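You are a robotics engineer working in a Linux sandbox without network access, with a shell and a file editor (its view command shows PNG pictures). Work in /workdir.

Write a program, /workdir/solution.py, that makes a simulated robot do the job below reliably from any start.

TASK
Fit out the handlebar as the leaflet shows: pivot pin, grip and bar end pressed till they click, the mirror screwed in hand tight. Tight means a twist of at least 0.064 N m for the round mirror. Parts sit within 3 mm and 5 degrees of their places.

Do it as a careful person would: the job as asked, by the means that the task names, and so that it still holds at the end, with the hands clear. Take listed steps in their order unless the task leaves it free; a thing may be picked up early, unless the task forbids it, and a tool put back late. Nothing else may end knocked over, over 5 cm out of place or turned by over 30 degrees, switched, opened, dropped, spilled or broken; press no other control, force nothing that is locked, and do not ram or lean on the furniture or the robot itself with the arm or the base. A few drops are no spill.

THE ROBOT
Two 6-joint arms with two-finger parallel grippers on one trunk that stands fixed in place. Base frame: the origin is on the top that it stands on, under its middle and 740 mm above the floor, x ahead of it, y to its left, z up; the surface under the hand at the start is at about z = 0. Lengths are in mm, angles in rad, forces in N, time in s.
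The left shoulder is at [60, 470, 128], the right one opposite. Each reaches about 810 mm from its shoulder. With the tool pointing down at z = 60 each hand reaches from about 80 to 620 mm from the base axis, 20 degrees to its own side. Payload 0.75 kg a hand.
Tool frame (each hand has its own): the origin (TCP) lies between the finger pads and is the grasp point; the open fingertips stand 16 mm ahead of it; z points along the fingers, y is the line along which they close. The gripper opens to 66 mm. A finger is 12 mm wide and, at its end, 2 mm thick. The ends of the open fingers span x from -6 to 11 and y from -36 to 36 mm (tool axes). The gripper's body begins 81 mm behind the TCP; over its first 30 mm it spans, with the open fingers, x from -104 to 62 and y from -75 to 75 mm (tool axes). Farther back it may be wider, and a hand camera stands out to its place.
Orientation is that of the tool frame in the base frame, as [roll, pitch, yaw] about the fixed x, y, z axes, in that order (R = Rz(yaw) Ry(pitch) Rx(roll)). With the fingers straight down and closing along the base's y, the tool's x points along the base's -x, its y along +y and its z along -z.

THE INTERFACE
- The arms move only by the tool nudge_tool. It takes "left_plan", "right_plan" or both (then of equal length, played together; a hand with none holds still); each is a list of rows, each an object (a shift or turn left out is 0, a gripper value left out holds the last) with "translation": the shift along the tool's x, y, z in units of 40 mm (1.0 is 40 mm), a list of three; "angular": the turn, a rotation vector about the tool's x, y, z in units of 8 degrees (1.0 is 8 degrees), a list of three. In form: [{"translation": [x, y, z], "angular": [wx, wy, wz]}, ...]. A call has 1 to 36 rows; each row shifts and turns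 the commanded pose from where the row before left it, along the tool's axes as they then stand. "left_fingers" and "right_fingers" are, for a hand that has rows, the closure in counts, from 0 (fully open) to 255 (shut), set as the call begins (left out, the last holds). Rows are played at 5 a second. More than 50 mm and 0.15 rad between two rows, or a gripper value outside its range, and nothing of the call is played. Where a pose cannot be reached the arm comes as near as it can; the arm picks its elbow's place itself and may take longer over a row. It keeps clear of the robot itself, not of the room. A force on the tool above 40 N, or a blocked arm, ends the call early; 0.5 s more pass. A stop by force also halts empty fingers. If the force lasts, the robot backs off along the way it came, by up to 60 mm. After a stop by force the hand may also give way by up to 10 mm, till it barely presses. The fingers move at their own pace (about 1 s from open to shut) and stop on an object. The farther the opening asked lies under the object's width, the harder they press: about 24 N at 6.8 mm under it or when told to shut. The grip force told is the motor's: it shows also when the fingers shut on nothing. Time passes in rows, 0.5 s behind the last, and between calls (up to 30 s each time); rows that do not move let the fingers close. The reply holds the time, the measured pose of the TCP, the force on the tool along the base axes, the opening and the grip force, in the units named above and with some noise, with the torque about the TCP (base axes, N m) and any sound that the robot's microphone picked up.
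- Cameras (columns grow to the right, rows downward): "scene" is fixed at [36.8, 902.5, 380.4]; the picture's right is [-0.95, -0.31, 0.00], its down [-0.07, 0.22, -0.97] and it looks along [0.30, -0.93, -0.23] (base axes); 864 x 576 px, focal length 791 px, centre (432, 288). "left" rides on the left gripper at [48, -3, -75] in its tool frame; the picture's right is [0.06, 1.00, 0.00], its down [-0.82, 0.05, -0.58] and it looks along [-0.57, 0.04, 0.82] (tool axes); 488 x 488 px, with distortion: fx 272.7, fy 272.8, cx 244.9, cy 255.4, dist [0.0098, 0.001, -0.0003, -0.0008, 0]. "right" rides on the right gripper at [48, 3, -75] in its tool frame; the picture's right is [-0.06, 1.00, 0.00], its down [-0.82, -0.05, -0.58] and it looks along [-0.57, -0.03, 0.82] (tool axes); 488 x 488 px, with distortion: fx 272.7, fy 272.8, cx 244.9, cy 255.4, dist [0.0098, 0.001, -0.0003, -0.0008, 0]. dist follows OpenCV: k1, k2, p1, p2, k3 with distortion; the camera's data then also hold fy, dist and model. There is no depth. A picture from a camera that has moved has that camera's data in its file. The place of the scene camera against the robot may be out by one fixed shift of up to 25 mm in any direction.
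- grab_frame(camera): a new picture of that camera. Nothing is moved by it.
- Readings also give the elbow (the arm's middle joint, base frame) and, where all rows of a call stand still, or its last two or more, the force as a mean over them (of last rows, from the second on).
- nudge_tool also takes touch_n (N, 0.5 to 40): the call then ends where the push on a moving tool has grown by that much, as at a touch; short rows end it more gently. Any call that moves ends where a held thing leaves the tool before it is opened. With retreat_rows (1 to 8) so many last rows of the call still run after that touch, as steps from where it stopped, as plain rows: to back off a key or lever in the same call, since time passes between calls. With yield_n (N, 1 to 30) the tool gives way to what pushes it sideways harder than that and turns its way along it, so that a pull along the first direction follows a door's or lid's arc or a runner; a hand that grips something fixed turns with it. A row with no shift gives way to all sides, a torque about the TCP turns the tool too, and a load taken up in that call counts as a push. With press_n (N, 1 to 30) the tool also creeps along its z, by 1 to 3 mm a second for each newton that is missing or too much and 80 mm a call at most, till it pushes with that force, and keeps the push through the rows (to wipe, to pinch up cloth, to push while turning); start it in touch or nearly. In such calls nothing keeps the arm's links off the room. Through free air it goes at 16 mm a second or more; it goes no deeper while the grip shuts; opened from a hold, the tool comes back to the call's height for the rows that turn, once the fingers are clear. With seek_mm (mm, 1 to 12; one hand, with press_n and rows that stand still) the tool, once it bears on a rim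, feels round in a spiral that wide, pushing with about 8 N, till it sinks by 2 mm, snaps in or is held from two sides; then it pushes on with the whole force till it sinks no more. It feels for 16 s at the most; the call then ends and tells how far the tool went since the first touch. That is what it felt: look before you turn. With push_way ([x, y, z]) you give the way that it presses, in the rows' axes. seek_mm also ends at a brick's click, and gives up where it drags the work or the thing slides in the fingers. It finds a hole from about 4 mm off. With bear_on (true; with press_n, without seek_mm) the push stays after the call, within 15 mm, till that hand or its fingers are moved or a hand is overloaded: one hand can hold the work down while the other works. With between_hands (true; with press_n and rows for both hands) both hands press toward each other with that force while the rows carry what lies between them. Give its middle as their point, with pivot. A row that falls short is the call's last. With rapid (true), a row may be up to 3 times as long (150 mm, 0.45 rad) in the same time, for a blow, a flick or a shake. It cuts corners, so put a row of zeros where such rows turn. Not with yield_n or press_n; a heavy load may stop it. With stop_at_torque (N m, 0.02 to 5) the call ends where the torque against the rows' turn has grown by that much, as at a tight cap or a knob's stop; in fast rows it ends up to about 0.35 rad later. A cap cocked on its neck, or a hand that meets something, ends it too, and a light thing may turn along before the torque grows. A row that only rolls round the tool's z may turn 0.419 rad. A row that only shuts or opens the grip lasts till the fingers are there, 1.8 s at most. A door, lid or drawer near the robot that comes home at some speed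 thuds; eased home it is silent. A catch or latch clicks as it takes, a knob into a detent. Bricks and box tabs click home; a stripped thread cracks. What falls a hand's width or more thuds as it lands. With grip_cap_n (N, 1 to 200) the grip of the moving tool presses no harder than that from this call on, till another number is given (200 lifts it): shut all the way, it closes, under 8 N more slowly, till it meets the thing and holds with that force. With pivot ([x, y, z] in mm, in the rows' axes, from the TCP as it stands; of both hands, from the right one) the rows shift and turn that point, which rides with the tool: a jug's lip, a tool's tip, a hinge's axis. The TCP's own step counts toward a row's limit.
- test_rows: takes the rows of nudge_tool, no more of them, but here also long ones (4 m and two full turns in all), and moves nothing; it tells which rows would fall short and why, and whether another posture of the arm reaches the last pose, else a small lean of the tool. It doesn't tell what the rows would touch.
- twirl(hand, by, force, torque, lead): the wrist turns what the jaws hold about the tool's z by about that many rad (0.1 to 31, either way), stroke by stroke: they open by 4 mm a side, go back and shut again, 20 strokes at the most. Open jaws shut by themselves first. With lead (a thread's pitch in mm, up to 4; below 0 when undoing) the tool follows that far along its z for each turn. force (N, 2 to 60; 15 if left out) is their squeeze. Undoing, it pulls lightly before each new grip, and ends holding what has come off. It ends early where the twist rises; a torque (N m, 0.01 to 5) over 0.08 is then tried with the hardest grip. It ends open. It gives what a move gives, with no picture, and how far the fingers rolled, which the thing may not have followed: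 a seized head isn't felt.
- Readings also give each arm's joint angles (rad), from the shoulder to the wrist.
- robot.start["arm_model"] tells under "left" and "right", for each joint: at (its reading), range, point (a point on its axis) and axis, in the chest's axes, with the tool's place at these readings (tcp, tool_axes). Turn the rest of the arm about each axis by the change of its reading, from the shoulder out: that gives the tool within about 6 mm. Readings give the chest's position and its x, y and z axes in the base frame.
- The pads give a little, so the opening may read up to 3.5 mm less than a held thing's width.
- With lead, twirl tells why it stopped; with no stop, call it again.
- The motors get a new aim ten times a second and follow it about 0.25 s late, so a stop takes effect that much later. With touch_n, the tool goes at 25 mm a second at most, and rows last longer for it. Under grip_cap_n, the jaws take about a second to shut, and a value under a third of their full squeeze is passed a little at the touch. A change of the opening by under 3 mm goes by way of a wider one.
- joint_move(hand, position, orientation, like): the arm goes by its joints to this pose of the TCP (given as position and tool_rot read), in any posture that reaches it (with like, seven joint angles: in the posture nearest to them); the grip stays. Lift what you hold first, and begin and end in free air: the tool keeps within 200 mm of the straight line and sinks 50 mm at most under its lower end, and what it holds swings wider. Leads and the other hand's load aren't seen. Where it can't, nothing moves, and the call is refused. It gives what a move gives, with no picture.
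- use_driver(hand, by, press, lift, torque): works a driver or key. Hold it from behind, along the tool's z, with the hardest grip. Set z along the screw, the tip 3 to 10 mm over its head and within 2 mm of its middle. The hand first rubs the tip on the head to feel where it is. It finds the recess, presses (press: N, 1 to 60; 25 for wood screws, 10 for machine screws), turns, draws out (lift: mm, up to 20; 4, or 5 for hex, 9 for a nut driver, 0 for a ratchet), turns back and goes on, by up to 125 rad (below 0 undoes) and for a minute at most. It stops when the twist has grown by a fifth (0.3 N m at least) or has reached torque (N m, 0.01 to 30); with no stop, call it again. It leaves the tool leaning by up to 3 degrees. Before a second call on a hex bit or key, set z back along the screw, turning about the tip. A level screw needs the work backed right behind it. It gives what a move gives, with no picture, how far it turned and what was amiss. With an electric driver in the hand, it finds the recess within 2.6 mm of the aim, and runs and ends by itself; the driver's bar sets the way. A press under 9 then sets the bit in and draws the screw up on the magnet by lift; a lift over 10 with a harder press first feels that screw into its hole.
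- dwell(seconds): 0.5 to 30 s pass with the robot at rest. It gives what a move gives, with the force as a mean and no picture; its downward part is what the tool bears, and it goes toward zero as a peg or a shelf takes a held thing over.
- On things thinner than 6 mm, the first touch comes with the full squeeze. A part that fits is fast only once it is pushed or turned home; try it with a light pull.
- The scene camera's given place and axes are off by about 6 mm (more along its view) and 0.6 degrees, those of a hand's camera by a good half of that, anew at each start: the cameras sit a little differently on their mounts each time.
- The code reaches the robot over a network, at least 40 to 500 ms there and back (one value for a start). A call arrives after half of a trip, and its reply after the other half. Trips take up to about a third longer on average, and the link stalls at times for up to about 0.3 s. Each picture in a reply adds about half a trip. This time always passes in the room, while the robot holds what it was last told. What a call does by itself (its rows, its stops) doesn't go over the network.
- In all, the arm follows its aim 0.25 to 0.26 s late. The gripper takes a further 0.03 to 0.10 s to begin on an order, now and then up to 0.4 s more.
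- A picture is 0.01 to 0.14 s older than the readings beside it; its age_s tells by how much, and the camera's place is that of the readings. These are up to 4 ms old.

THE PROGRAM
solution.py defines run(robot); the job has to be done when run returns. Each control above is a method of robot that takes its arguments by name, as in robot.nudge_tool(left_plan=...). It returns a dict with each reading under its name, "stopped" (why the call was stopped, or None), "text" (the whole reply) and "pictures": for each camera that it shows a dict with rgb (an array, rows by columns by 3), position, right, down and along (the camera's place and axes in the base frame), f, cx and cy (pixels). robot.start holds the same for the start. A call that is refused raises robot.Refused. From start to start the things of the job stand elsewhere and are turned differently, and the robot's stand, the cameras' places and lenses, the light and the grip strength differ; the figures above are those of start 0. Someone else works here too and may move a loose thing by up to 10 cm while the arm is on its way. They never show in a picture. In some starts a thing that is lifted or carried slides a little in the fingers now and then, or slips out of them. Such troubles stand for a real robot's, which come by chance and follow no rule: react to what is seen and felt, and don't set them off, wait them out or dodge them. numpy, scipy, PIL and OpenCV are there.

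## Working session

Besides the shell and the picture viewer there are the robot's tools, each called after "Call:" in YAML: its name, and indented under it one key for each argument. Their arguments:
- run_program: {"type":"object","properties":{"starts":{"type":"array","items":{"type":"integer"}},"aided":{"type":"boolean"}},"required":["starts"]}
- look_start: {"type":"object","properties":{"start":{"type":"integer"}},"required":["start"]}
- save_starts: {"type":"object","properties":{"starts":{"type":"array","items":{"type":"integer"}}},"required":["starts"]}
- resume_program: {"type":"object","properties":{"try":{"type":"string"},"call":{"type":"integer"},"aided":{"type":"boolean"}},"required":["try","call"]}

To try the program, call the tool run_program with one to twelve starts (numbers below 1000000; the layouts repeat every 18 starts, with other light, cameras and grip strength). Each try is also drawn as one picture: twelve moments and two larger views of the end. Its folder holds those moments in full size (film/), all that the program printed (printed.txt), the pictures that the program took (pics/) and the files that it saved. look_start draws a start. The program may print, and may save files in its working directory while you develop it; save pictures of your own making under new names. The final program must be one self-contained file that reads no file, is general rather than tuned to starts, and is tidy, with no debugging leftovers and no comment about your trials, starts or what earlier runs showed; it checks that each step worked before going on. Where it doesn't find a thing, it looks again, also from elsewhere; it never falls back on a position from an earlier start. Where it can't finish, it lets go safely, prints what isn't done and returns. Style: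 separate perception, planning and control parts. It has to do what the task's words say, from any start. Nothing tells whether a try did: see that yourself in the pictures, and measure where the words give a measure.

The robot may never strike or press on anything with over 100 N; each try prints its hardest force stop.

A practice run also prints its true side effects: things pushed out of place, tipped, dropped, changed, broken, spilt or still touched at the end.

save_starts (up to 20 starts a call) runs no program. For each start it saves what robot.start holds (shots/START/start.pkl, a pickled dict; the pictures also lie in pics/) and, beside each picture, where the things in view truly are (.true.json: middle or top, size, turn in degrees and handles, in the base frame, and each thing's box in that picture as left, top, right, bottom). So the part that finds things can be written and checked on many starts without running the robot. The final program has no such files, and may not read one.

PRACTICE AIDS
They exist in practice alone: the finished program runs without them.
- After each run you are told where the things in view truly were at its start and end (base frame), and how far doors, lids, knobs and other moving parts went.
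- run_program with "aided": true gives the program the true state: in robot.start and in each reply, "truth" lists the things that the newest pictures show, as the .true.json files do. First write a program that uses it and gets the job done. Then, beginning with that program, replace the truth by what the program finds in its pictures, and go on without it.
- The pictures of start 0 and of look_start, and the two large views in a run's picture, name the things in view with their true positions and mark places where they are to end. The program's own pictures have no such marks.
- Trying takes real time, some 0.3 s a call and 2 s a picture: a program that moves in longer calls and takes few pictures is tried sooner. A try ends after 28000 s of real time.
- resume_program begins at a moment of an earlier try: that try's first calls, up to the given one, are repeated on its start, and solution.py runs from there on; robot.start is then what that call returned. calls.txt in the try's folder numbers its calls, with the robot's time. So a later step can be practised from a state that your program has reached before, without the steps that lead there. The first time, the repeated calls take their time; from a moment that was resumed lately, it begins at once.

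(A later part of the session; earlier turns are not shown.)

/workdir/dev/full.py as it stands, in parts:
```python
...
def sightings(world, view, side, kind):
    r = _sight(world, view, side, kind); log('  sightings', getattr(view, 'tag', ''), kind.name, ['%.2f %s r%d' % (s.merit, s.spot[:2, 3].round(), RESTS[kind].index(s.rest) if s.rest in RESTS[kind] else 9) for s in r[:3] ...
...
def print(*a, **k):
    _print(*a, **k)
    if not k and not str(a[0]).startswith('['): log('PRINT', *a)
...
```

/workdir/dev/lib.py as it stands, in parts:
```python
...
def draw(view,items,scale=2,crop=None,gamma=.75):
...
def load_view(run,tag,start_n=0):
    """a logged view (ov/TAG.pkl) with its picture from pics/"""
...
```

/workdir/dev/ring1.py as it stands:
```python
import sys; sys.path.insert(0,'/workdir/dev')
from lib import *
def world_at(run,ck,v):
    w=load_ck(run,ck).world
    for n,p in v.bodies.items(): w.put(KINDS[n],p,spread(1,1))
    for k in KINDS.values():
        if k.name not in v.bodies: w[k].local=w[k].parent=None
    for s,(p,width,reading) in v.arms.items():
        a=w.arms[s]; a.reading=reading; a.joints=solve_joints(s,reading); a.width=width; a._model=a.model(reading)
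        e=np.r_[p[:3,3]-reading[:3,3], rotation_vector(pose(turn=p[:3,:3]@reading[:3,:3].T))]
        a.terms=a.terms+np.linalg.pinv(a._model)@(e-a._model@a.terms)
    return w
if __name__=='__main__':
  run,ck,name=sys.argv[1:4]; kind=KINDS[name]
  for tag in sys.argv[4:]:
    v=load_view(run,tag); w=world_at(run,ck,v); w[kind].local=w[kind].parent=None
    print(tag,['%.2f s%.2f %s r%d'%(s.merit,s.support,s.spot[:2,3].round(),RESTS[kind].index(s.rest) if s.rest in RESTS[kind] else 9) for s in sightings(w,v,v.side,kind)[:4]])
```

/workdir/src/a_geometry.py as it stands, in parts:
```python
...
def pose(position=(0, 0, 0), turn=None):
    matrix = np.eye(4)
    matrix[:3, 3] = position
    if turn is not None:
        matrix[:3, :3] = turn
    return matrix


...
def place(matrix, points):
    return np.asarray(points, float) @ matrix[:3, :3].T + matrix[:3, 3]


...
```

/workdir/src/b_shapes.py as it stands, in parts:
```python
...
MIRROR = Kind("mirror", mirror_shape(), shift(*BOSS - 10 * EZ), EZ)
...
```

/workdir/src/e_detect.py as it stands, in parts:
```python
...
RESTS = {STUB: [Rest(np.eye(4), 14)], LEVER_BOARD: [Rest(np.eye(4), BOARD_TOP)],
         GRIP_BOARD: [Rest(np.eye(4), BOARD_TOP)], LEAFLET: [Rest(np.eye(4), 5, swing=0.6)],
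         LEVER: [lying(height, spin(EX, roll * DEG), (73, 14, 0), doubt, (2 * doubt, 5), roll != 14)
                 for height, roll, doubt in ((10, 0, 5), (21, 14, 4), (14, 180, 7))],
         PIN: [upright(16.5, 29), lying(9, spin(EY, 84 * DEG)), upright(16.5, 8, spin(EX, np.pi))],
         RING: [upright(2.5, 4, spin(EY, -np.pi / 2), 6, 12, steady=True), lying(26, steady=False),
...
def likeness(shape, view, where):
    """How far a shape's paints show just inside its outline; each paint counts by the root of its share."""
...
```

View /tmp/s.png

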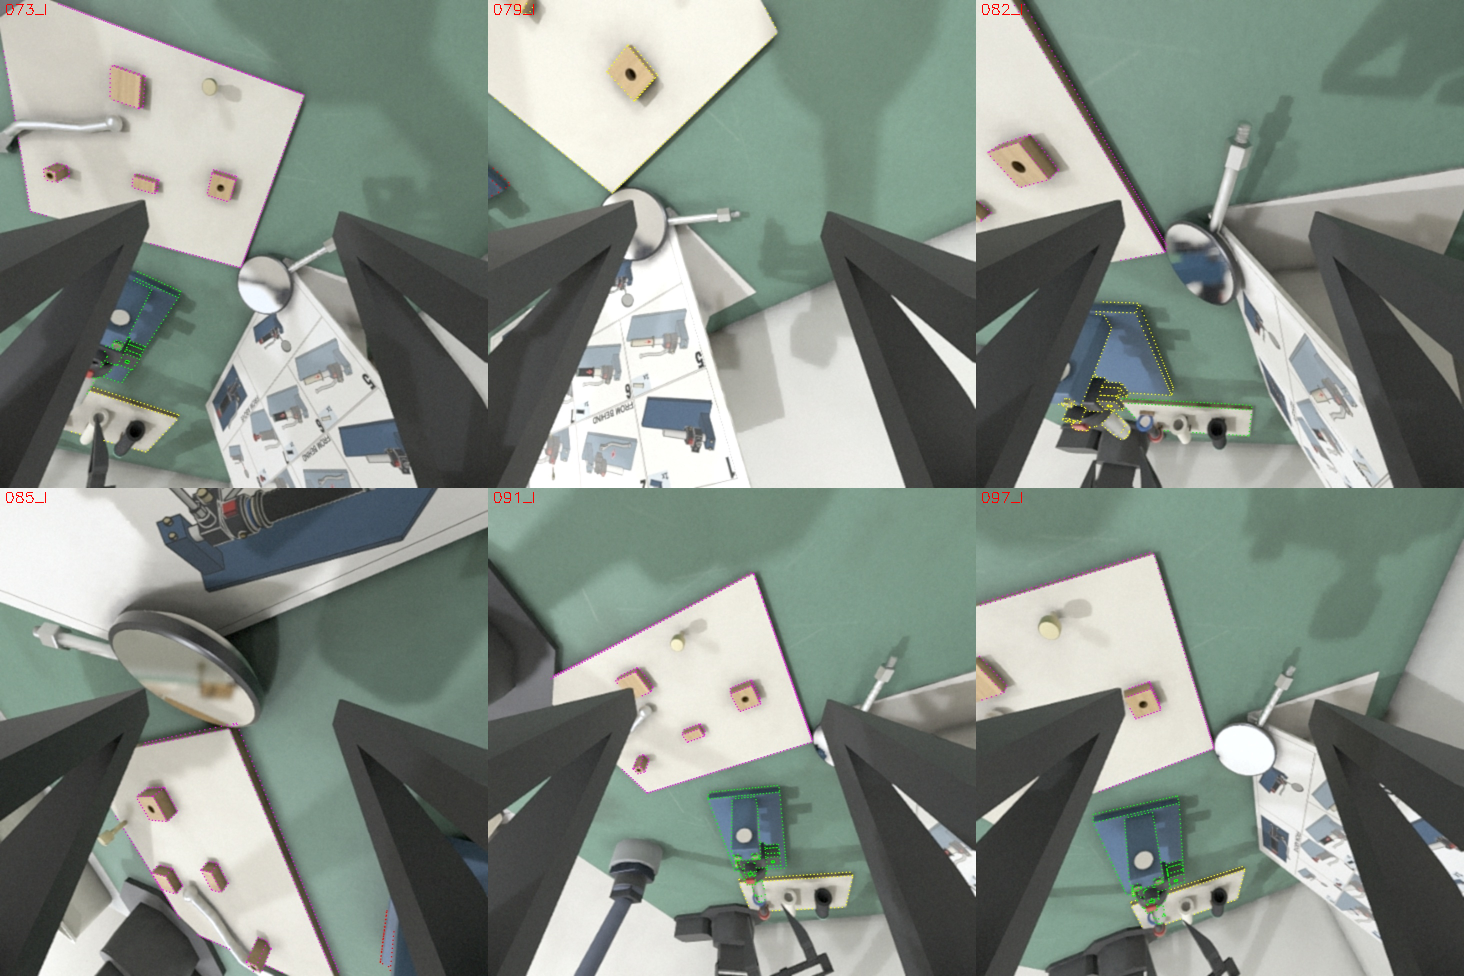

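```bash
cd /workdir; export OMP_NUM_THREADS=1; cat > dev/mir1.py <<'EOF'
import sys; sys.path.insert(0,'/workdir/dev'); __name__='m'
exec(open('/workdir/dev/ring1.py').read().replace('from lib import *','exec(open("/workdir/dev/lib.py").read())'))
CASES=[('55',(462,246),'073_l 079_l 082_l 085_l 094_l 097_l 148_l'),('61',(523,353),'083_l 086_l 093_l 103_l 106_l 115_l 118_l 121_l'),('63',(513,180),'125_l 128_l'),('54',(158,242),'094_l 097_l'),('62',(78,12),'192_l'),('57',(400,172),'076_l 079_l')]
if len(sys.argv)>1: exec(sys.argv[1])
ims=[]; ms=[]
for s,at,tags in CASES:
  run='029_start'+s
  for tag in tags.split():
    v=load_view(run,tag); w=world_at(run,'3',v); w[MIRROR].local=w[MIRROR].parent=None; t=time.time()
    S=sightings(w,v,v.side,MIRROR); near=[x for x in S if np.linalg.norm(place(x.pose,(0,0,90))[:2]-at)<35]; far=[x.merit for x in S if x not in near] if 0 else [x.merit for x in S if all(x is not y for y in near)]
    if near:
        x=near[0]; ms.append(x.merit); print(s,tag,'merit %.2f sup %.2f like %.2f r%d tilt %.0f far %.2f %.1fs'%(x.merit,x.support,likeness(MIRROR.shape,v,x.pose),RESTS[MIRROR].index(x.rest),np.degrees(np.arccos(abs(x.pose[2,1]))),max(far,default=0),time.time()-t))
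        ims.append(cv2.resize(draw(v,[(MIRROR.shape,x.pose)],2,220),(300,300)))
    else: print(s,tag,'none'); ms.append(0)
print('mean',np.mean(ms)); ims+=[ims[0]*0]*(-len(ims)%6); cv2.imwrite('/tmp/s.png',np.vstack([np.hstack(ims[i:i+6]) for i in range(0,len(ims),6)]))
EOF
python dev/mir1.py; grep -n "def hole" -A8 src/a_geometry.py; sed -n 236,326p src/c_vision.py
```

```text
55 073_l merit 0.26 sup 0.56 like 0.71 r1 tilt 6 far 0.18 1.7s
55 079_l merit 0.40 sup 0.60 like 0.78 r1 tilt 0 far 0.01 1.0s
55 082_l merit 0.30 sup 0.54 like 0.62 r0 tilt 21 far 0.19 0.9s
55 085_l none
55 094_l merit 0.29 sup 0.60 like 0.58 r1 tilt 13 far 0.00 1.4s
55 097_l merit 0.30 sup 0.66 like 0.55 r0 tilt 34 far 0.05 1.0s
55 148_l merit 0.27 sup 0.68 like 0.69 r1 tilt 5 far 0.03 1.0s
61 083_l merit 0.40 sup 0.65 like 0.49 r0 tilt 3 far 0.02 1.3s
61 086_l merit 0.46 sup 0.73 like 0.58 r0 tilt 5 far 0.10 0.8s
61 093_l merit 0.39 sup 0.63 like 0.50 r0 tilt 4 far 0.03 1.1s
61 103_l merit 0.41 sup 0.70 like 0.51 r0 tilt 4 far 0.06 0.9s
61 106_l merit 0.38 sup 0.62 like 0.49 r0 tilt 4 far 0.05 0.9s
61 115_l merit 0.43 sup 0.72 like 0.64 r0 tilt 5 far 0.04 0.8s
61 118_l merit 0.46 sup 0.75 like 0.54 r0 tilt 5 far 0.16 1.1s
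61 121_l merit 0.54 sup 0.74 like 0.74 r0 tilt 5 far 0.22 0.9s
63 125_l merit 0.50 sup 0.71 like 0.55 r0 tilt 1 far 0.05 1.3s
63 128_l merit 0.56 sup 0.78 like 0.68 r0 tilt 1 far 0.00 0.7s
54 094_l merit 0.46 sup 0.76 like 0.75 r1 tilt 4 far 0.10 1.7s
54 097_l merit 0.70 sup 0.93 like 0.93 r0 tilt 7 far 0.51 1.0s
62 192_l merit 0.63 sup 0.81 like 0.81 r0 tilt 2 far 0.00 1.6s
57 076_l merit 0.73 sup 0.85 like 0.91 r1 tilt 3 far 0.03 1.1s
57 079_l merit 0.79 sup 0.85 like 0.85 r1 tilt 3 far 0.49 1.3s
mean 0.43878891354273736
174:def hole(axis, height, side, radius, **options):
175-    """The mouth of a bore, as a flat mark on the face that looks to one side (1 or -1)."""
176-    return lathe(axis, [(height + 0.02 * side, radius), (height + 0.06 * side, 0)], None, **options)
177-
178-
179-def prism(outline, z, paint, **options):
180-    return Piece([(x, y, height) for x, y in outline for height in z], paint, **options)
181-
182-


def search_pose(shape, view, guess, covariance):
    """Coarse alignment: a population of poses drawn round the guess closes in on the edge field."""
    edges = outline(shape, guess, view, 6.0)
    if len(edges) < 8:
        return guess
    edges = edges[::len(edges) // 200 + 1]
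    random, weights = np.random.default_rng(0), np.linalg.inv(covariance)
    elite = np.zeros((1, 6))
    steps = random.multivariate_normal(np.zeros(6), covariance, 1500, method="cholesky")
    for blur, scale in ((3, 0.5), (3, 0.35), (2, 0.25), (2, 0.15), (1, 0.1), (1, 0.05), (1, 0)):
        steps = np.vstack([elite, steps])
        scores = field_scores(view, edges, guess @ step_poses(steps), blur)
        scores -= 0.002 * np.sum(steps @ weights * steps, axis=1)
        elite = steps[np.argsort(-scores)[:25]]
        around = 0.3 * np.cov(elite.T) + 0.5 * scale ** 2 * covariance + 1e-9 * covariance
        steps = np.repeat(elite, 16, 0) + random.multivariate_normal(np.zeros(6), around, 400, method="eigh")
    return guess @ step_pose(elite[0])


def match_edges(shape, view, where, reach):
    """The outline at a pose, the nearby edges, and how each sample moves with the pose."""
    edges = outline(shape, where, view)
    to_camera = inverse(view.camera) @ where
    pixels, normals = edge_normals(view, to_camera, edges)
    if len(edges) < 8:
        return None
    moved = [view.project(place(to_camera, edges.points + 0.01 * axis)) - pixels for axis in np.eye(3)]
    pull = np.stack([np.sum(step * normals, axis=1) for step in moved], axis=1) / 0.01
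    offsets, strengths = edge_peaks(view, pixels, normals, reach)
    inward = inward_signs(shape, view, to_camera, edges, pixels, normals)
    for index, piece in enumerate(shape):
        own = edges.piece == index
        if piece.paint in TELLING_PAINTS and own.any():
            inner = pixels[own, None] + normals[own, None] * (offsets[own] + 1.8 * inward[own, None])[..., None]
            strengths[own] *= 0.2 + 0.8 * view.sample(view.painted(piece.paint), inner)
    return edges, np.c_[pull, np.cross(edges.points, pull), edge_biases(edges, inward, normals)], offsets, strengths


def soft_match(offsets, strengths, expected, width):
    """Each sample's most likely edge offset and the belief in it."""
    misses = offsets - expected[:, None]
    odds = strengths * np.exp(-0.5 * (misses / width) ** 2)
    total = odds.sum(axis=1)
    return np.sum(odds * offsets, axis=1) / (total + 1e-9), total / (total + 0.25)


def edge_biases(edges, inward, normals):
    """How each sample moves if its piece shows a little wider or shifted, as light and blur make it."""
    own = edges.piece[:, None] == np.unique(edges.piece)
    return np.hstack([own * (WIDTH_BIAS * inward[:, None]), *(own * (SHIFT_BIAS * normals[:, [i]]) for i in (0, 1))])


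def fit_pose(shape, view, guess, covariance, start=None):
    """Fits a shape to a view, given a guess with that covariance; with no start, one is searched for."""
    where = search_pose(shape, view, guess, covariance) if start is None else start
    for reach, widths in ((6, (2.5, 2, 1.5, 1.2)), (4, (1.2, 1, 0.8)), (3, (0.8, 0.7, 0.7))):
        matches = match_edges(shape, view, where, reach)
        if matches is None:
            return Fit(guess, covariance)
        edges, slopes, offsets, strengths = matches
        prior, step, back = np.eye(slopes.shape[1]), np.zeros(slopes.shape[1]), np.zeros(slopes.shape[1])
        prior[:6, :6], back[:6] = np.linalg.inv(covariance), step_between(where, guess)
        for width in widths:
            target, belief = soft_match(offsets, strengths, slopes @ step, width)
            weighted = slopes.T * (belief * edges.trust / (width + 0.3) ** 2)
            posterior = np.linalg.inv(weighted @ slopes + prior)
            step = posterior @ (weighted @ target + prior @ back)
        where = where @ step_pose(step[:6])
    return Fit(where, posterior[:6, :6], np.average(belief, weights=edges.trust) / 0.8, len(edges))


def best_fit(shape, view, guess, covariance):
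    """Fits from the guess, and also by a search where the guess may be some pixels off."""
    fit = fit_pose(shape, view, guess, covariance, guess)
    corners = np.vstack([piece.points[::len(piece.points) // 4] for piece in shape])
    pixels = view.pixels(place(guess, corners))
    shown = view.inside(pixels, -50)
    if not shown.any():
        return fit
    moved = [view.pixels(place(guess @ step_pose(step), corners[shown])) for step in np.linalg.cholesky(covariance).T]
    doubt = np.sqrt(np.sum(np.square(moved - pixels[shown]), axis=(0, 2))).mean()
    if doubt > 2.5 or (doubt > 1 and fit.support < 0.7):
        other = fit_pose(shape, view, guess, covariance)
        if other.support > fit.support + 0.01:
            fit = other
    fit.searched = doubt > 8
    return fit
```

View /tmp/s.png

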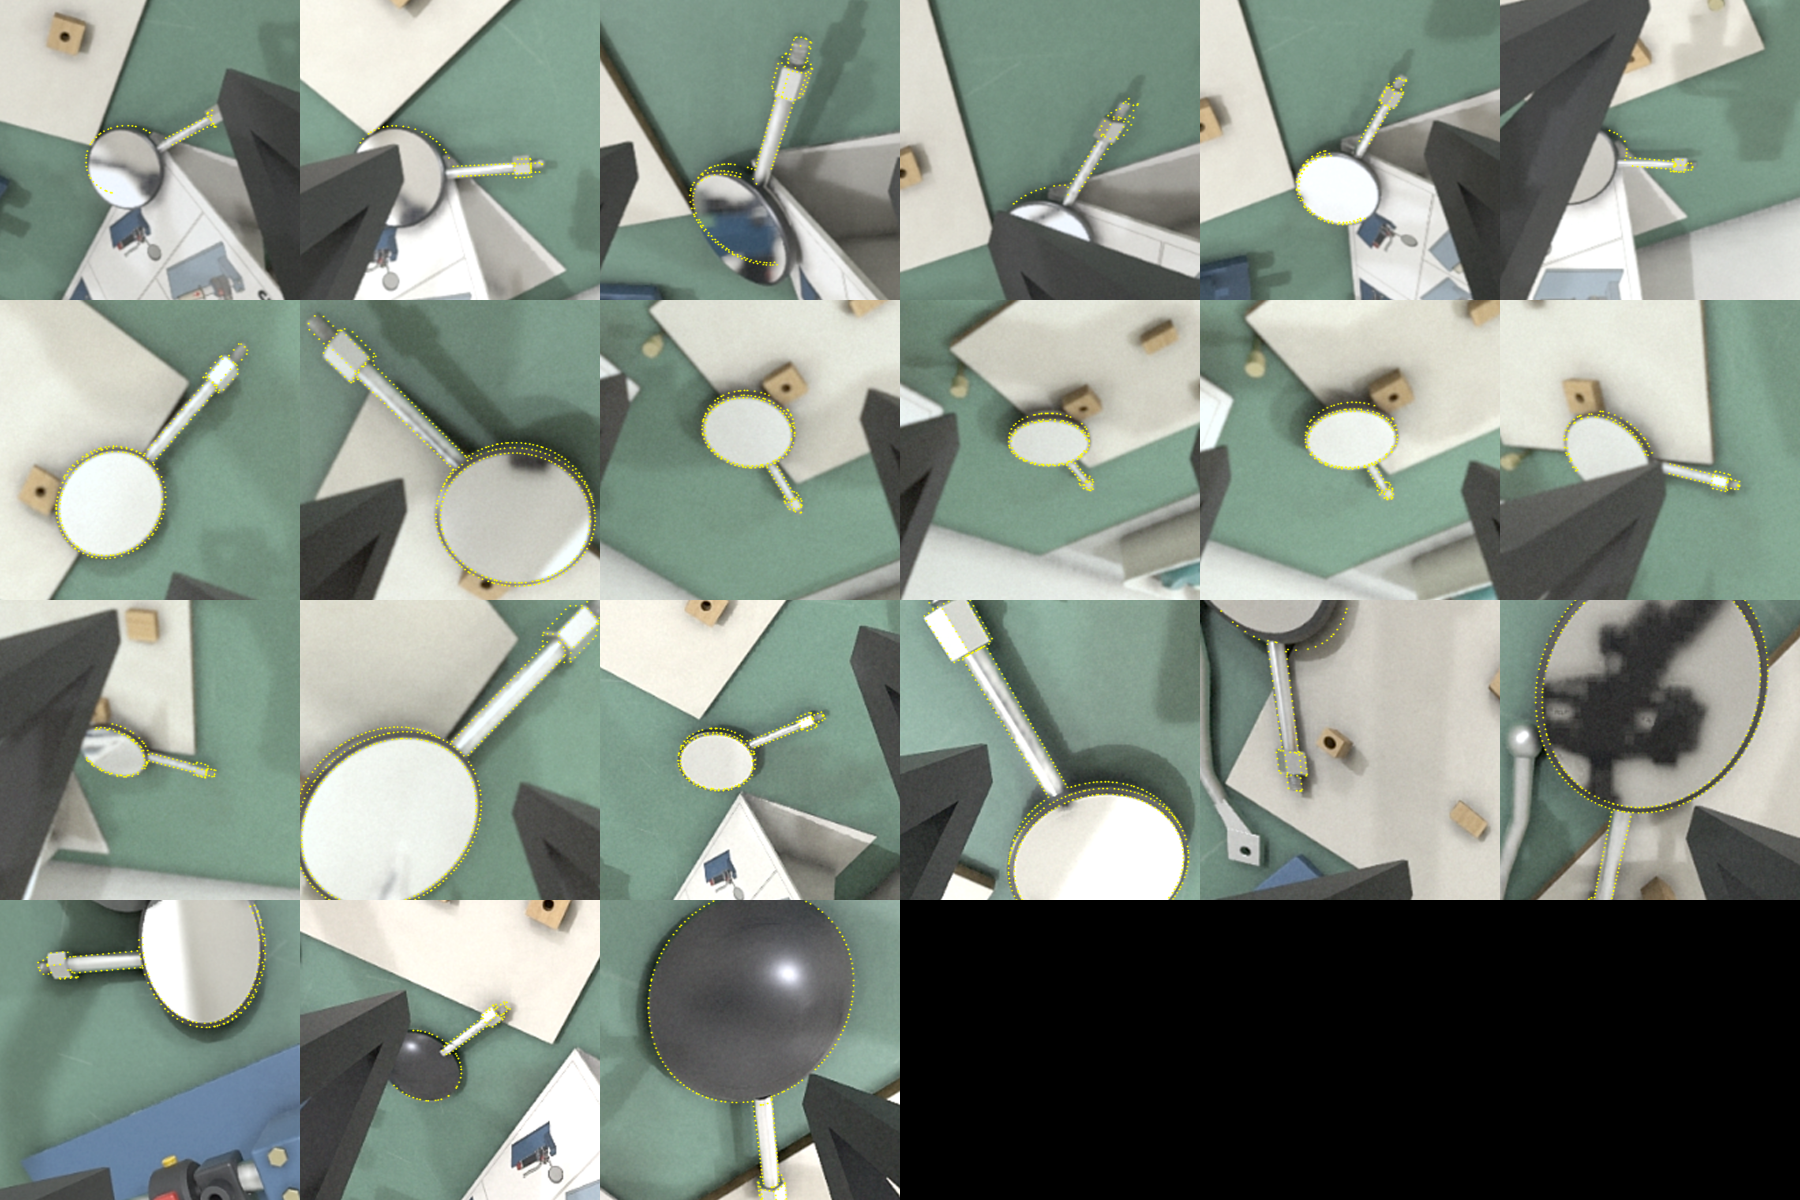

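```bash
cd /workdir; cat build.sh; wc -l src/*.py; ls runs | tail -15; cat dev/dryall.sh
```

```text
#!/bin/bash
# ./build.sh            -> final solution.py from src/
# ./build.sh dev/x.py   -> src + dev hooks + that experiment
cd /workdir
cat src/*.py > solution.py
if [ -n "$1" ]; then cat dev/hooks.py "$@" >> solution.py; fi
python -c "import ast;ast.parse(open('solution.py').read())" && wc -l solution.py
   200 src/a_geometry.py
   169 src/b_shapes.py
    80 src/b_tarm.py
   326 src/c_vision.py
   243 src/d_world.py
   247 src/e_detect.py
   493 src/f_plan.py
   198 src/g_control.py
   435 src/h_skills.py
   356 src/i_fitting.py
  2747 total
028_start58
028_start59
028_start61
028_start62
028_start63
029_start54
029_start55
029_start56
029_start57
029_start58
029_start59
029_start60
029_start61
029_start62
029_start63
export OMP_NUM_THREADS=1; cd /workdir
python dev/dry.py $1 0 1 2 3 4 5 6 7 8 > /tmp/a.txt 2>&1 &
python dev/dry.py $1 9 10 11 12 13 14 15 16 17 > /tmp/b.txt 2>&1; wait; cat /tmp/a.txt /tmp/b.txt | cut -c1-260
```

```bash
cd /workdir; cat src/e_detect.py
```

```text
# ======================================================================================
# Perception: finding things whose place is not known
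# ======================================================================================

WEAK_MERIT, FAIR_MERIT, SURE_MERIT = 0.33, 0.48, 0.6
BENCH = np.array([[20.0, -600], [650, 600]])


@dataclass(eq=False)
class Rest:
    """A way in which a thing may lie: its pose over a spot on the table, and how loosely that holds."""
    pose: np.ndarray
    level: float                # the height at which most of its outline lies
    height_doubt: float = STANDING[0]
    tilt_doubt: float | tuple = STANDING[1]
    swing: float = np.pi        # how far it may be turned either way; 0 where a turn does not show
    steady: bool = True         # whether it may be laid on the mat like that

    def covariance(self, across, yaw_deg):
        doubts = spread([across, across, self.height_doubt], np.r_[np.ones(2) * self.tilt_doubt, yaw_deg])
        return carried(doubts, self.pose)


def lying(height, turn=np.eye(4), centre=(0, 0, 0), height_doubt=6.0, tilt_doubt=8.0, steady=True):
    return Rest(shift(z=height) @ turn @ shift(*-np.array(centre)), height, height_doubt, tilt_doubt, steady=steady)


def upright(height, level, turn=np.eye(4), height_doubt=BOARD_TOP / 2, tilt_doubt=0.5, steady=False):
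    return Rest(shift(z=height + BOARD_TOP / 2) @ turn, level + BOARD_TOP / 2, height_doubt, tilt_doubt, 0, steady)


RESTS = {STUB: [Rest(np.eye(4), 14)], LEVER_BOARD: [Rest(np.eye(4), BOARD_TOP)],
         GRIP_BOARD: [Rest(np.eye(4), BOARD_TOP)], LEAFLET: [Rest(np.eye(4), 5, swing=0.6)],
         LEVER: [lying(height, spin(EX, roll * DEG), (73, 14, 0), doubt, (2 * doubt, 5), roll != 14)
                 for height, roll, doubt in ((10, 0, 5), (21, 14, 4), (14, 180, 7))],
         PIN: [upright(16.5, 29), lying(9, spin(EY, 84 * DEG)), upright(16.5, 8, spin(EX, np.pi))],
         RING: [upright(2.5, 4, spin(EY, -np.pi / 2), 6, 12, steady=True), lying(26, steady=False),
                lying(20, spin(EY, -35 * DEG), tilt_doubt=18, steady=False)],
         TUBE: [lying(23), upright(59.5, 5, spin(EY, -np.pi / 2))],
         GRIP: [lying(27), upright(59, 5, spin(EY, -np.pi / 2))],
         PLUG: [lying(22, tilt_doubt=10), upright(28, 18, spin(EY, np.pi / 2))],
         MIRROR: [lying(11, spin(EX, side * np.pi / 2), (0, 0, 90)) for side in (-1, 1)]}


@functools.lru_cache(maxsize=None)
def appearance(kind):
    """A thing's shape with the parts that belong on it."""
    return kind.shape + [Piece(place(where, piece.points), piece.paint, piece.trust, piece.crease.any())
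                         for part, (board, where) in HOLDERS.items() if board is kind for piece in part.shape]


@functools.lru_cache(maxsize=None)
def slices(kind, rest):
    """The outline from above and the paint of each piece that lies near a rest's level, lowest first."""
    if kind is LEAFLET:
        return [(np.array([[0, -210], [40, -210], [40, 210], [0, 210]]), "paper")]
    found = []
    for piece in appearance(kind):
        points = place(rest.pose, piece.points)
        low, high = points[:, 2].min(), points[:, 2].max()
        if piece.paint and low < rest.level + 12 and (high < rest.level + 60 or not rest.swing):
            found.append((high, points[ConvexHull(points[:, :2]).vertices, :2], piece.paint))
    return [entry[1:] for entry in sorted(found, key=lambda entry: entry[0])]


def template(outlines, yaw, scale, half):
    """Kernels that answer to a top view: one for each paint, and two for its outline."""
    paints = sorted({paint for _, paint in outlines})
    labels = np.zeros((2 * half + 1,) * 2, np.uint8)
    for corners, paint in outlines:
        pixels = corners @ rotation(EZ * yaw)[:2, :2].T / scale + half
        cv2.fillConvexPoly(labels, np.round(pixels * 16).astype(np.int32), paints.index(paint) + 1, shift=4)
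    kernels, disc = {}, cv2.getStructuringElement(cv2.MORPH_ELLIPSE, (9, 9))
    for index, paint in enumerate(paints):
        mask = (labels == index + 1).astype(np.float32)
        inner, halo = mask - cv2.erode(mask, disc), cv2.dilate(mask, disc) - mask
        kernels[paint] = inner - halo * inner.sum() / max(halo.sum(), 1)
    total = sum(np.maximum(kernel, 0).sum() for kernel in kernels.values())
    edges = edge_field(cv2.GaussianBlur((labels > 0).astype(np.float32), (0, 0), 0.6), 0.02)
    edges /= np.linalg.norm(edges, axis=2).sum()
    return {paint: kernel / total for paint, kernel in kernels.items()} | {0: edges[..., 0], 1: edges[..., 1]}


def stands_out(colours, window):
    """How far the hue of each pixel differs from that of its surroundings, from 0 to 1."""
    logs = np.log(colours + 8)
    hues = np.clip(128 + 250 * (logs - logs[..., 1:2]), 0, 255).astype(np.uint8)
    differences = (hues.astype(np.float32) - cv2.medianBlur(hues, int(window) | 1)) / 250
    return 1 - np.exp(-0.5 * np.sum(differences ** 2, axis=2) / 0.03 ** 2)


def level_maps(view, level, scale, paints):
    """The picture laid out on a level, less what shows known things: its corner, paint odds and edge field."""
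    eye = view.camera[:3, 3]
    frame = view.on_level(np.array(list(itertools.product((0, 0.5, 1), repeat=2))) * view.size, level)[:, :2]
    low = np.max([frame.min(0), eye[:2] - 1.3 * eye[2], BENCH[0]], axis=0)
    high = np.min([frame.max(0), eye[:2] + 1.3 * eye[2], BENCH[1]], axis=0)
    x, y = np.meshgrid(*(np.arange(a, max(a, b) + 9 * scale, scale) for a, b in zip(low, high)))
    points = np.dstack([x, y, np.full(x.shape, level)])
    pixels, ground = view.pixels(points), eye + (points[1::3, 1::3] - eye) * eye[2] / (eye[2] - level)
    masked = hidden_from(eye, ground.reshape(-1, 3), view.covers, 2.5).reshape(ground.shape[:2]).astype(np.float32)
    shown = (view.inside(pixels) * (cv2.resize(masked, x.shape[::-1]) < 0.3)).astype(np.float32)
    colours = view.sample(view.smooth, pixels)
    odds = {paint: view.sample(view.painted(paint), pixels) for paint in paints}
    if "steel" in odds:     # the steel pieces are slim, and their grey is close to that of the boards
        odds["steel"] *= stands_out(colours, 50 / scale)
    edges = edge_field(np.log(colours + 25), 0.003) * cv2.erode(shown, None)[..., None]
    edges = cv2.GaussianBlur(edges, (0, 0), 1.2)
    return low, {paint: (odds[paint] - 0.5) * shown for paint in paints} | {0: edges[..., 0], 1: edges[..., 1]}


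def proposals(view, kind, rest, count=4):
    """The best spots (score, flat pose) for a thing that lies in a certain way."""
    outlines = slices(kind, rest)
    radius = max(np.linalg.norm(corners, axis=1).max() for corners, _ in outlines)
    scale = np.clip(radius / 45, 1.2, 4)
    corner, maps = level_maps(view, rest.level, scale, {paint for _, paint in outlines})
    yaws = np.linspace(-rest.swing, rest.swing, int(0.5 * rest.swing * radius / scale) + 1, endpoint=False)
    half, (rows, columns) = int(radius / scale) + 6, maps[0].shape
    size = [fft.next_fast_len(max(length + half, 2 * half + 1), True) for length in (rows, columns)]
    spectra = {key: fft.rfft2(image, size) for key, image in maps.items()}
    scores = np.array([fft.irfft2(sum(spectra[key] * fft.rfft2(kernel[::-1, ::-1], size)
                                      for key, kernel in template(outlines, yaw, scale, half).items()), size)
                       for yaw in yaws])[:, half:half + rows, half:half + columns]
    found = []
    for _ in range(count):
        turn, row, column = np.unravel_index(scores.argmax(), scores.shape)
        found.append((scores.max(), flat_pose(*corner + scale * np.array([column, row]), yaws[turn])))
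        alike = np.abs(wrap(yaws - yaws[turn])) < 35 * DEG
        scores[alike, max(row - 15, 0):row + 16, max(column - 15, 0):column + 16] = -1
    return found


def likeness(shape, view, where):
    """How far a shape's paints show just inside its outline; each paint counts by the root of its share."""
    edges = outline(shape, where, view)
    if len(edges) < 8:
        return 0.0
    to_camera = inverse(view.camera) @ where
    pixels, normals = edge_normals(view, to_camera, edges)
    inner = pixels + 2 * normals * inward_signs(shape, view, to_camera, edges, pixels, normals)[:, None]
    paints = np.array([piece.paint or "" for piece in shape])[edges.piece]
    odds = [view.sample(view.painted(paint), inner[paints == paint][None])[0] for paint in set(paints) - {""}]
    return np.average([values.mean() for values in odds], weights=[len(values) ** 0.5 for values in odds])


def unlike_plate(world, view, where):
    """How well a ring can be told from the stub's blue plate: not along its edges, nor well when seen edge on."""
    own, plate = (view.pixels(place(at, outline(shape, at, view, 1.5).points))
                  for shape, at in ((RING.shape, where), (STUB.shape[:1], world[STUB].pose)))
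    apart = np.linalg.norm(own[:, None] - plate, axis=2).min(axis=1, initial=np.inf) > 3.5
    facing = abs(unit(place(inverse(where), view.camera[:3, 3])) @ RING.axis)
    return apart.sum() / max(len(own), 1) * np.interp(facing, (0.1, 0.3), (0.55, 1))


@dataclass
class Sighting:
    merit: float
    support: float
    view: View
    side: str
    rest: Rest
    spot: np.ndarray
    pose: np.ndarray


def sightings(world, view, side, kind):
    """The places in a view where a thing may be, the most likely first. The world's belief stays as it is."""
    found, arm, shape = [], world.arms[side], appearance(kind)
    world.aim(view, side, kind, *(part for part in PARTS if world[part].parent is world[kind]))
    bare = copy.copy(view)
    bare.covers = []
    rows = arm.sensitivity(len(world.covariance))
    spots = [(score, spot, rest) for rest in RESTS[kind] for score, spot in proposals(view, kind, rest)]
    spots.sort(key=lambda entry: -entry[0])
    spots = [entry for entry in spots[:6] if entry[0] >= max(0.3, 0.65 * spots[0][0])]
    if kind in HOLDERS:
        board, where = HOLDERS[kind]
        x, y, z = where[:3, 3]
        spots.append((0.8, world[board].pose @ shift(x, y), lying(z, height_doubt=1.5, tilt_doubt=2)))
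    for score, spot, rest in spots:
        guess, sight = spot @ rest.pose, unit(place(inverse(spot), view.camera[:3, 3]) - EZ * rest.level)
        doubt = carried(rows @ world.covariance @ rows.T, inverse(arm.pose) @ guess) + rest.covariance(50, 30)
        on_ray = spread(3.5, [45, 45, 3])
        on_ray[:3, :3] += 50 ** 2 * np.outer(sight, sight)
        doubt = np.linalg.inv(np.linalg.inv(doubt) + np.linalg.inv(carried(on_ray, rest.pose)))
        fit = fit_pose(shape, view, guess, doubt)
        shown = min(1.5 * fit.count / max(len(outline(shape, fit.pose, bare)), 1), 1)
        merit = fit.support * shown * np.sqrt(likeness(shape, view, fit.pose) * min(score, 1))
        if kind is RING:
            merit *= unlike_plate(world, view, fit.pose)
        found.append(Sighting(merit, fit.support, view, side, rest, spot, fit.pose))
    return sorted(found, key=lambda sighting: -sighting.merit)


def adopt(world, kind, sighting):
    """Starts the estimate of a thing at a sighting."""
    rest = sighting.rest
    world.put(kind, sighting.spot @ rest.pose, rest.covariance(50, 20 if rest.swing else 1))
    world.observe(sighting.view, sighting.side, kind, sighting.pose)
    for part, (board, where) in HOLDERS.items():
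        if board is kind and not world[part].known:
            world.put(part, world[kind].pose @ where, spread(1, 0.7), world[kind])


def best_sighting(world, views, kind, least):
    """The most likely place of a thing in some views, if it has that much merit."""
    found = [sighting for side, view in views.items() for sighting in sightings(world, view, side, kind)]
    return max((sighting for sighting in found if sighting.merit >= least), key=lambda s: s.merit, default=None)


def refind(world, views, kind):
    """Refits a part. One that lies loose and shows poorly is taken to be where it shows better. True if seen."""
    support = world.track(views, kind, [world.play(kind, 0.2, 0.2), world.play(kind, 3, 4)])
    if support < CLEAR_SUPPORT and world[kind].parent in (None, world[LEVER_BOARD], world[GRIP_BOARD]):
        best = best_sighting(world, views, kind, FAIR_MERIT)
        if best and best.support > support + 0.08:
            adopt(world, kind, best)
            return True
    return support > 0


def recognise(world, views, kind):
    """Finds a large thing in wide views, or checks it. Gives the sides whose cameras have seen it."""
    body, seen = world[kind], set()
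    if not body.known:
        best = best_sighting(world, views, kind, WEAK_MERIT)
        if not best or best.merit < SURE_MERIT:
            body.lead = best.spot[:3, 3] if best else body.lead
            return seen
        adopt(world, kind, best)
        seen.add(best.side)
    for side in set(views) - seen if kind is not LEAFLET else ():
        fit = world.observe(views[side], side, kind)
        best = not fit.taken and fit.count > 80 and best_sighting(world, {side: views[side]}, kind, FAIR_MERIT)
        if best:
            step, expected = step_between(body.pose, best.pose), world.doubt(side, kind)[1]
            if step @ np.linalg.solve(expected + spread(4, 1.5), step) < 30:
                fit = world.observe(views[side], side, kind, best.pose)
            elif best.merit >= SURE_MERIT:
                adopt(world, kind, best)
                fit.taken = True
        if fit.taken:
            seen.add(side)
    return seen
```

```bash
cd /workdir; cat dev/mir1.py; grep -n "MIRROR\|def mirror" src/b_shapes.py; sed -n '/^MIRROR/,/^$/p' src/b_shapes.py; grep -n "def painted" -A32 src/c_vision.py
```

```text
import sys; sys.path.insert(0,'/workdir/dev'); __name__='m'
exec(open('/workdir/dev/ring1.py').read().replace('from lib import *','exec(open("/workdir/dev/lib.py").read())'))
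CASES=[('55',(462,246),'073_l 079_l 082_l 085_l 094_l 097_l 148_l'),('61',(523,353),'083_l 086_l 093_l 103_l 106_l 115_l 118_l 121_l'),('63',(513,180),'125_l 128_l'),('54',(158,242),'094_l 097_l'),('62',(78,12),'192_l'),('57',(400,172),'076_l 079_l')]
if len(sys.argv)>1: exec(sys.argv[1])
ims=[]; ms=[]
for s,at,tags in CASES:
  run='029_start'+s
  for tag in tags.split():
    v=load_view(run,tag); w=world_at(run,'3',v); w[MIRROR].local=w[MIRROR].parent=None; t=time.time()
    S=sightings(w,v,v.side,MIRROR); near=[x for x in S if np.linalg.norm(place(x.pose,(0,0,90))[:2]-at)<35]; far=[x.merit for x in S if x not in near] if 0 else [x.merit for x in S if all(x is not y for y in near)]
    if near:
        x=near[0]; ms.append(x.merit); print(s,tag,'merit %.2f sup %.2f like %.2f r%d tilt %.0f far %.2f %.1fs'%(x.merit,x.support,likeness(MIRROR.shape,v,x.pose),RESTS[MIRROR].index(x.rest),np.degrees(np.arccos(abs(x.pose[2,1]))),max(far,default=0),time.time()-t))
        ims.append(cv2.resize(draw(v,[(MIRROR.shape,x.pose)],2,220),(300,300)))
    else: print(s,tag,'none'); ms.append(0)
print('mean',np.mean(ms)); ims+=[ims[0]*0]*(-len(ims)%6); cv2.imwrite('/tmp/s.png',np.vstack([np.hstack(ims[i:i+6]) for i in range(0,len(ims),6)]))
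11:MIRROR_HEAD = 122.9
71:def mirror_shape():
73:    head = (0, 0, MIRROR_HEAD)
161:MIRROR = Kind("mirror", mirror_shape(), shift(*BOSS - 10 * EZ), EZ)
162:PARTS = (LEVER, PIN, RING, TUBE, GRIP, PLUG, MIRROR)
167:           MIRROR: (LEVER_BOARD, shift(0, 85.3, 12))}
MIRROR_HEAD = 122.9

MIRROR = Kind("mirror", mirror_shape(), shift(*BOSS - 10 * EZ), EZ)
PARTS = (LEVER, PIN, RING, TUBE, GRIP, PLUG, MIRROR)
SLABS = [kind.shape[0] for kind in (STUB, LEVER_BOARD, GRIP_BOARD)]        # what a part may lie on

114:    def painted(self, paint):
115-        if paint not in self._paints:
116-            self._paints[paint] = paint_odds(self.smooth, paint)
117-        return self._paints[paint]
118-
119-    def directions(self, blur):
120-        if not self._directions:
121-            self._directions[0] = edge_field(np.log(cv2.GaussianBlur(self.rgb, (0, 0), 1.0) + 25), 0.003)
122-        if blur not in self._directions:
123-            self._directions[blur] = cv2.GaussianBlur(self._directions[0], (0, 0), blur)
124-        return self._directions[blur]
125-
126-
127-@dataclass
128-class Outline:
129-    """Points on the visible edges of a shape, in the shape's frame."""
130-    points: np.ndarray
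131-    tangents: np.ndarray
132-    trust: np.ndarray
133-    piece: np.ndarray
134-
135-    def __getitem__(self, index):
136-        return Outline(*(values[index] for values in vars(self).values()))
137-
138-    def __len__(self):
139-        return len(self.points)
140-
141-
142-def outline(shape, where, view, spacing=4.0):
143-    """Samples the edges of a shape that a view shows, about every so many pixels."""
144-    to_camera = inverse(view.camera) @ where
145-    eye = inverse(to_camera)[:3, 3]
146-    rows = [np.zeros((0, 8))]
```

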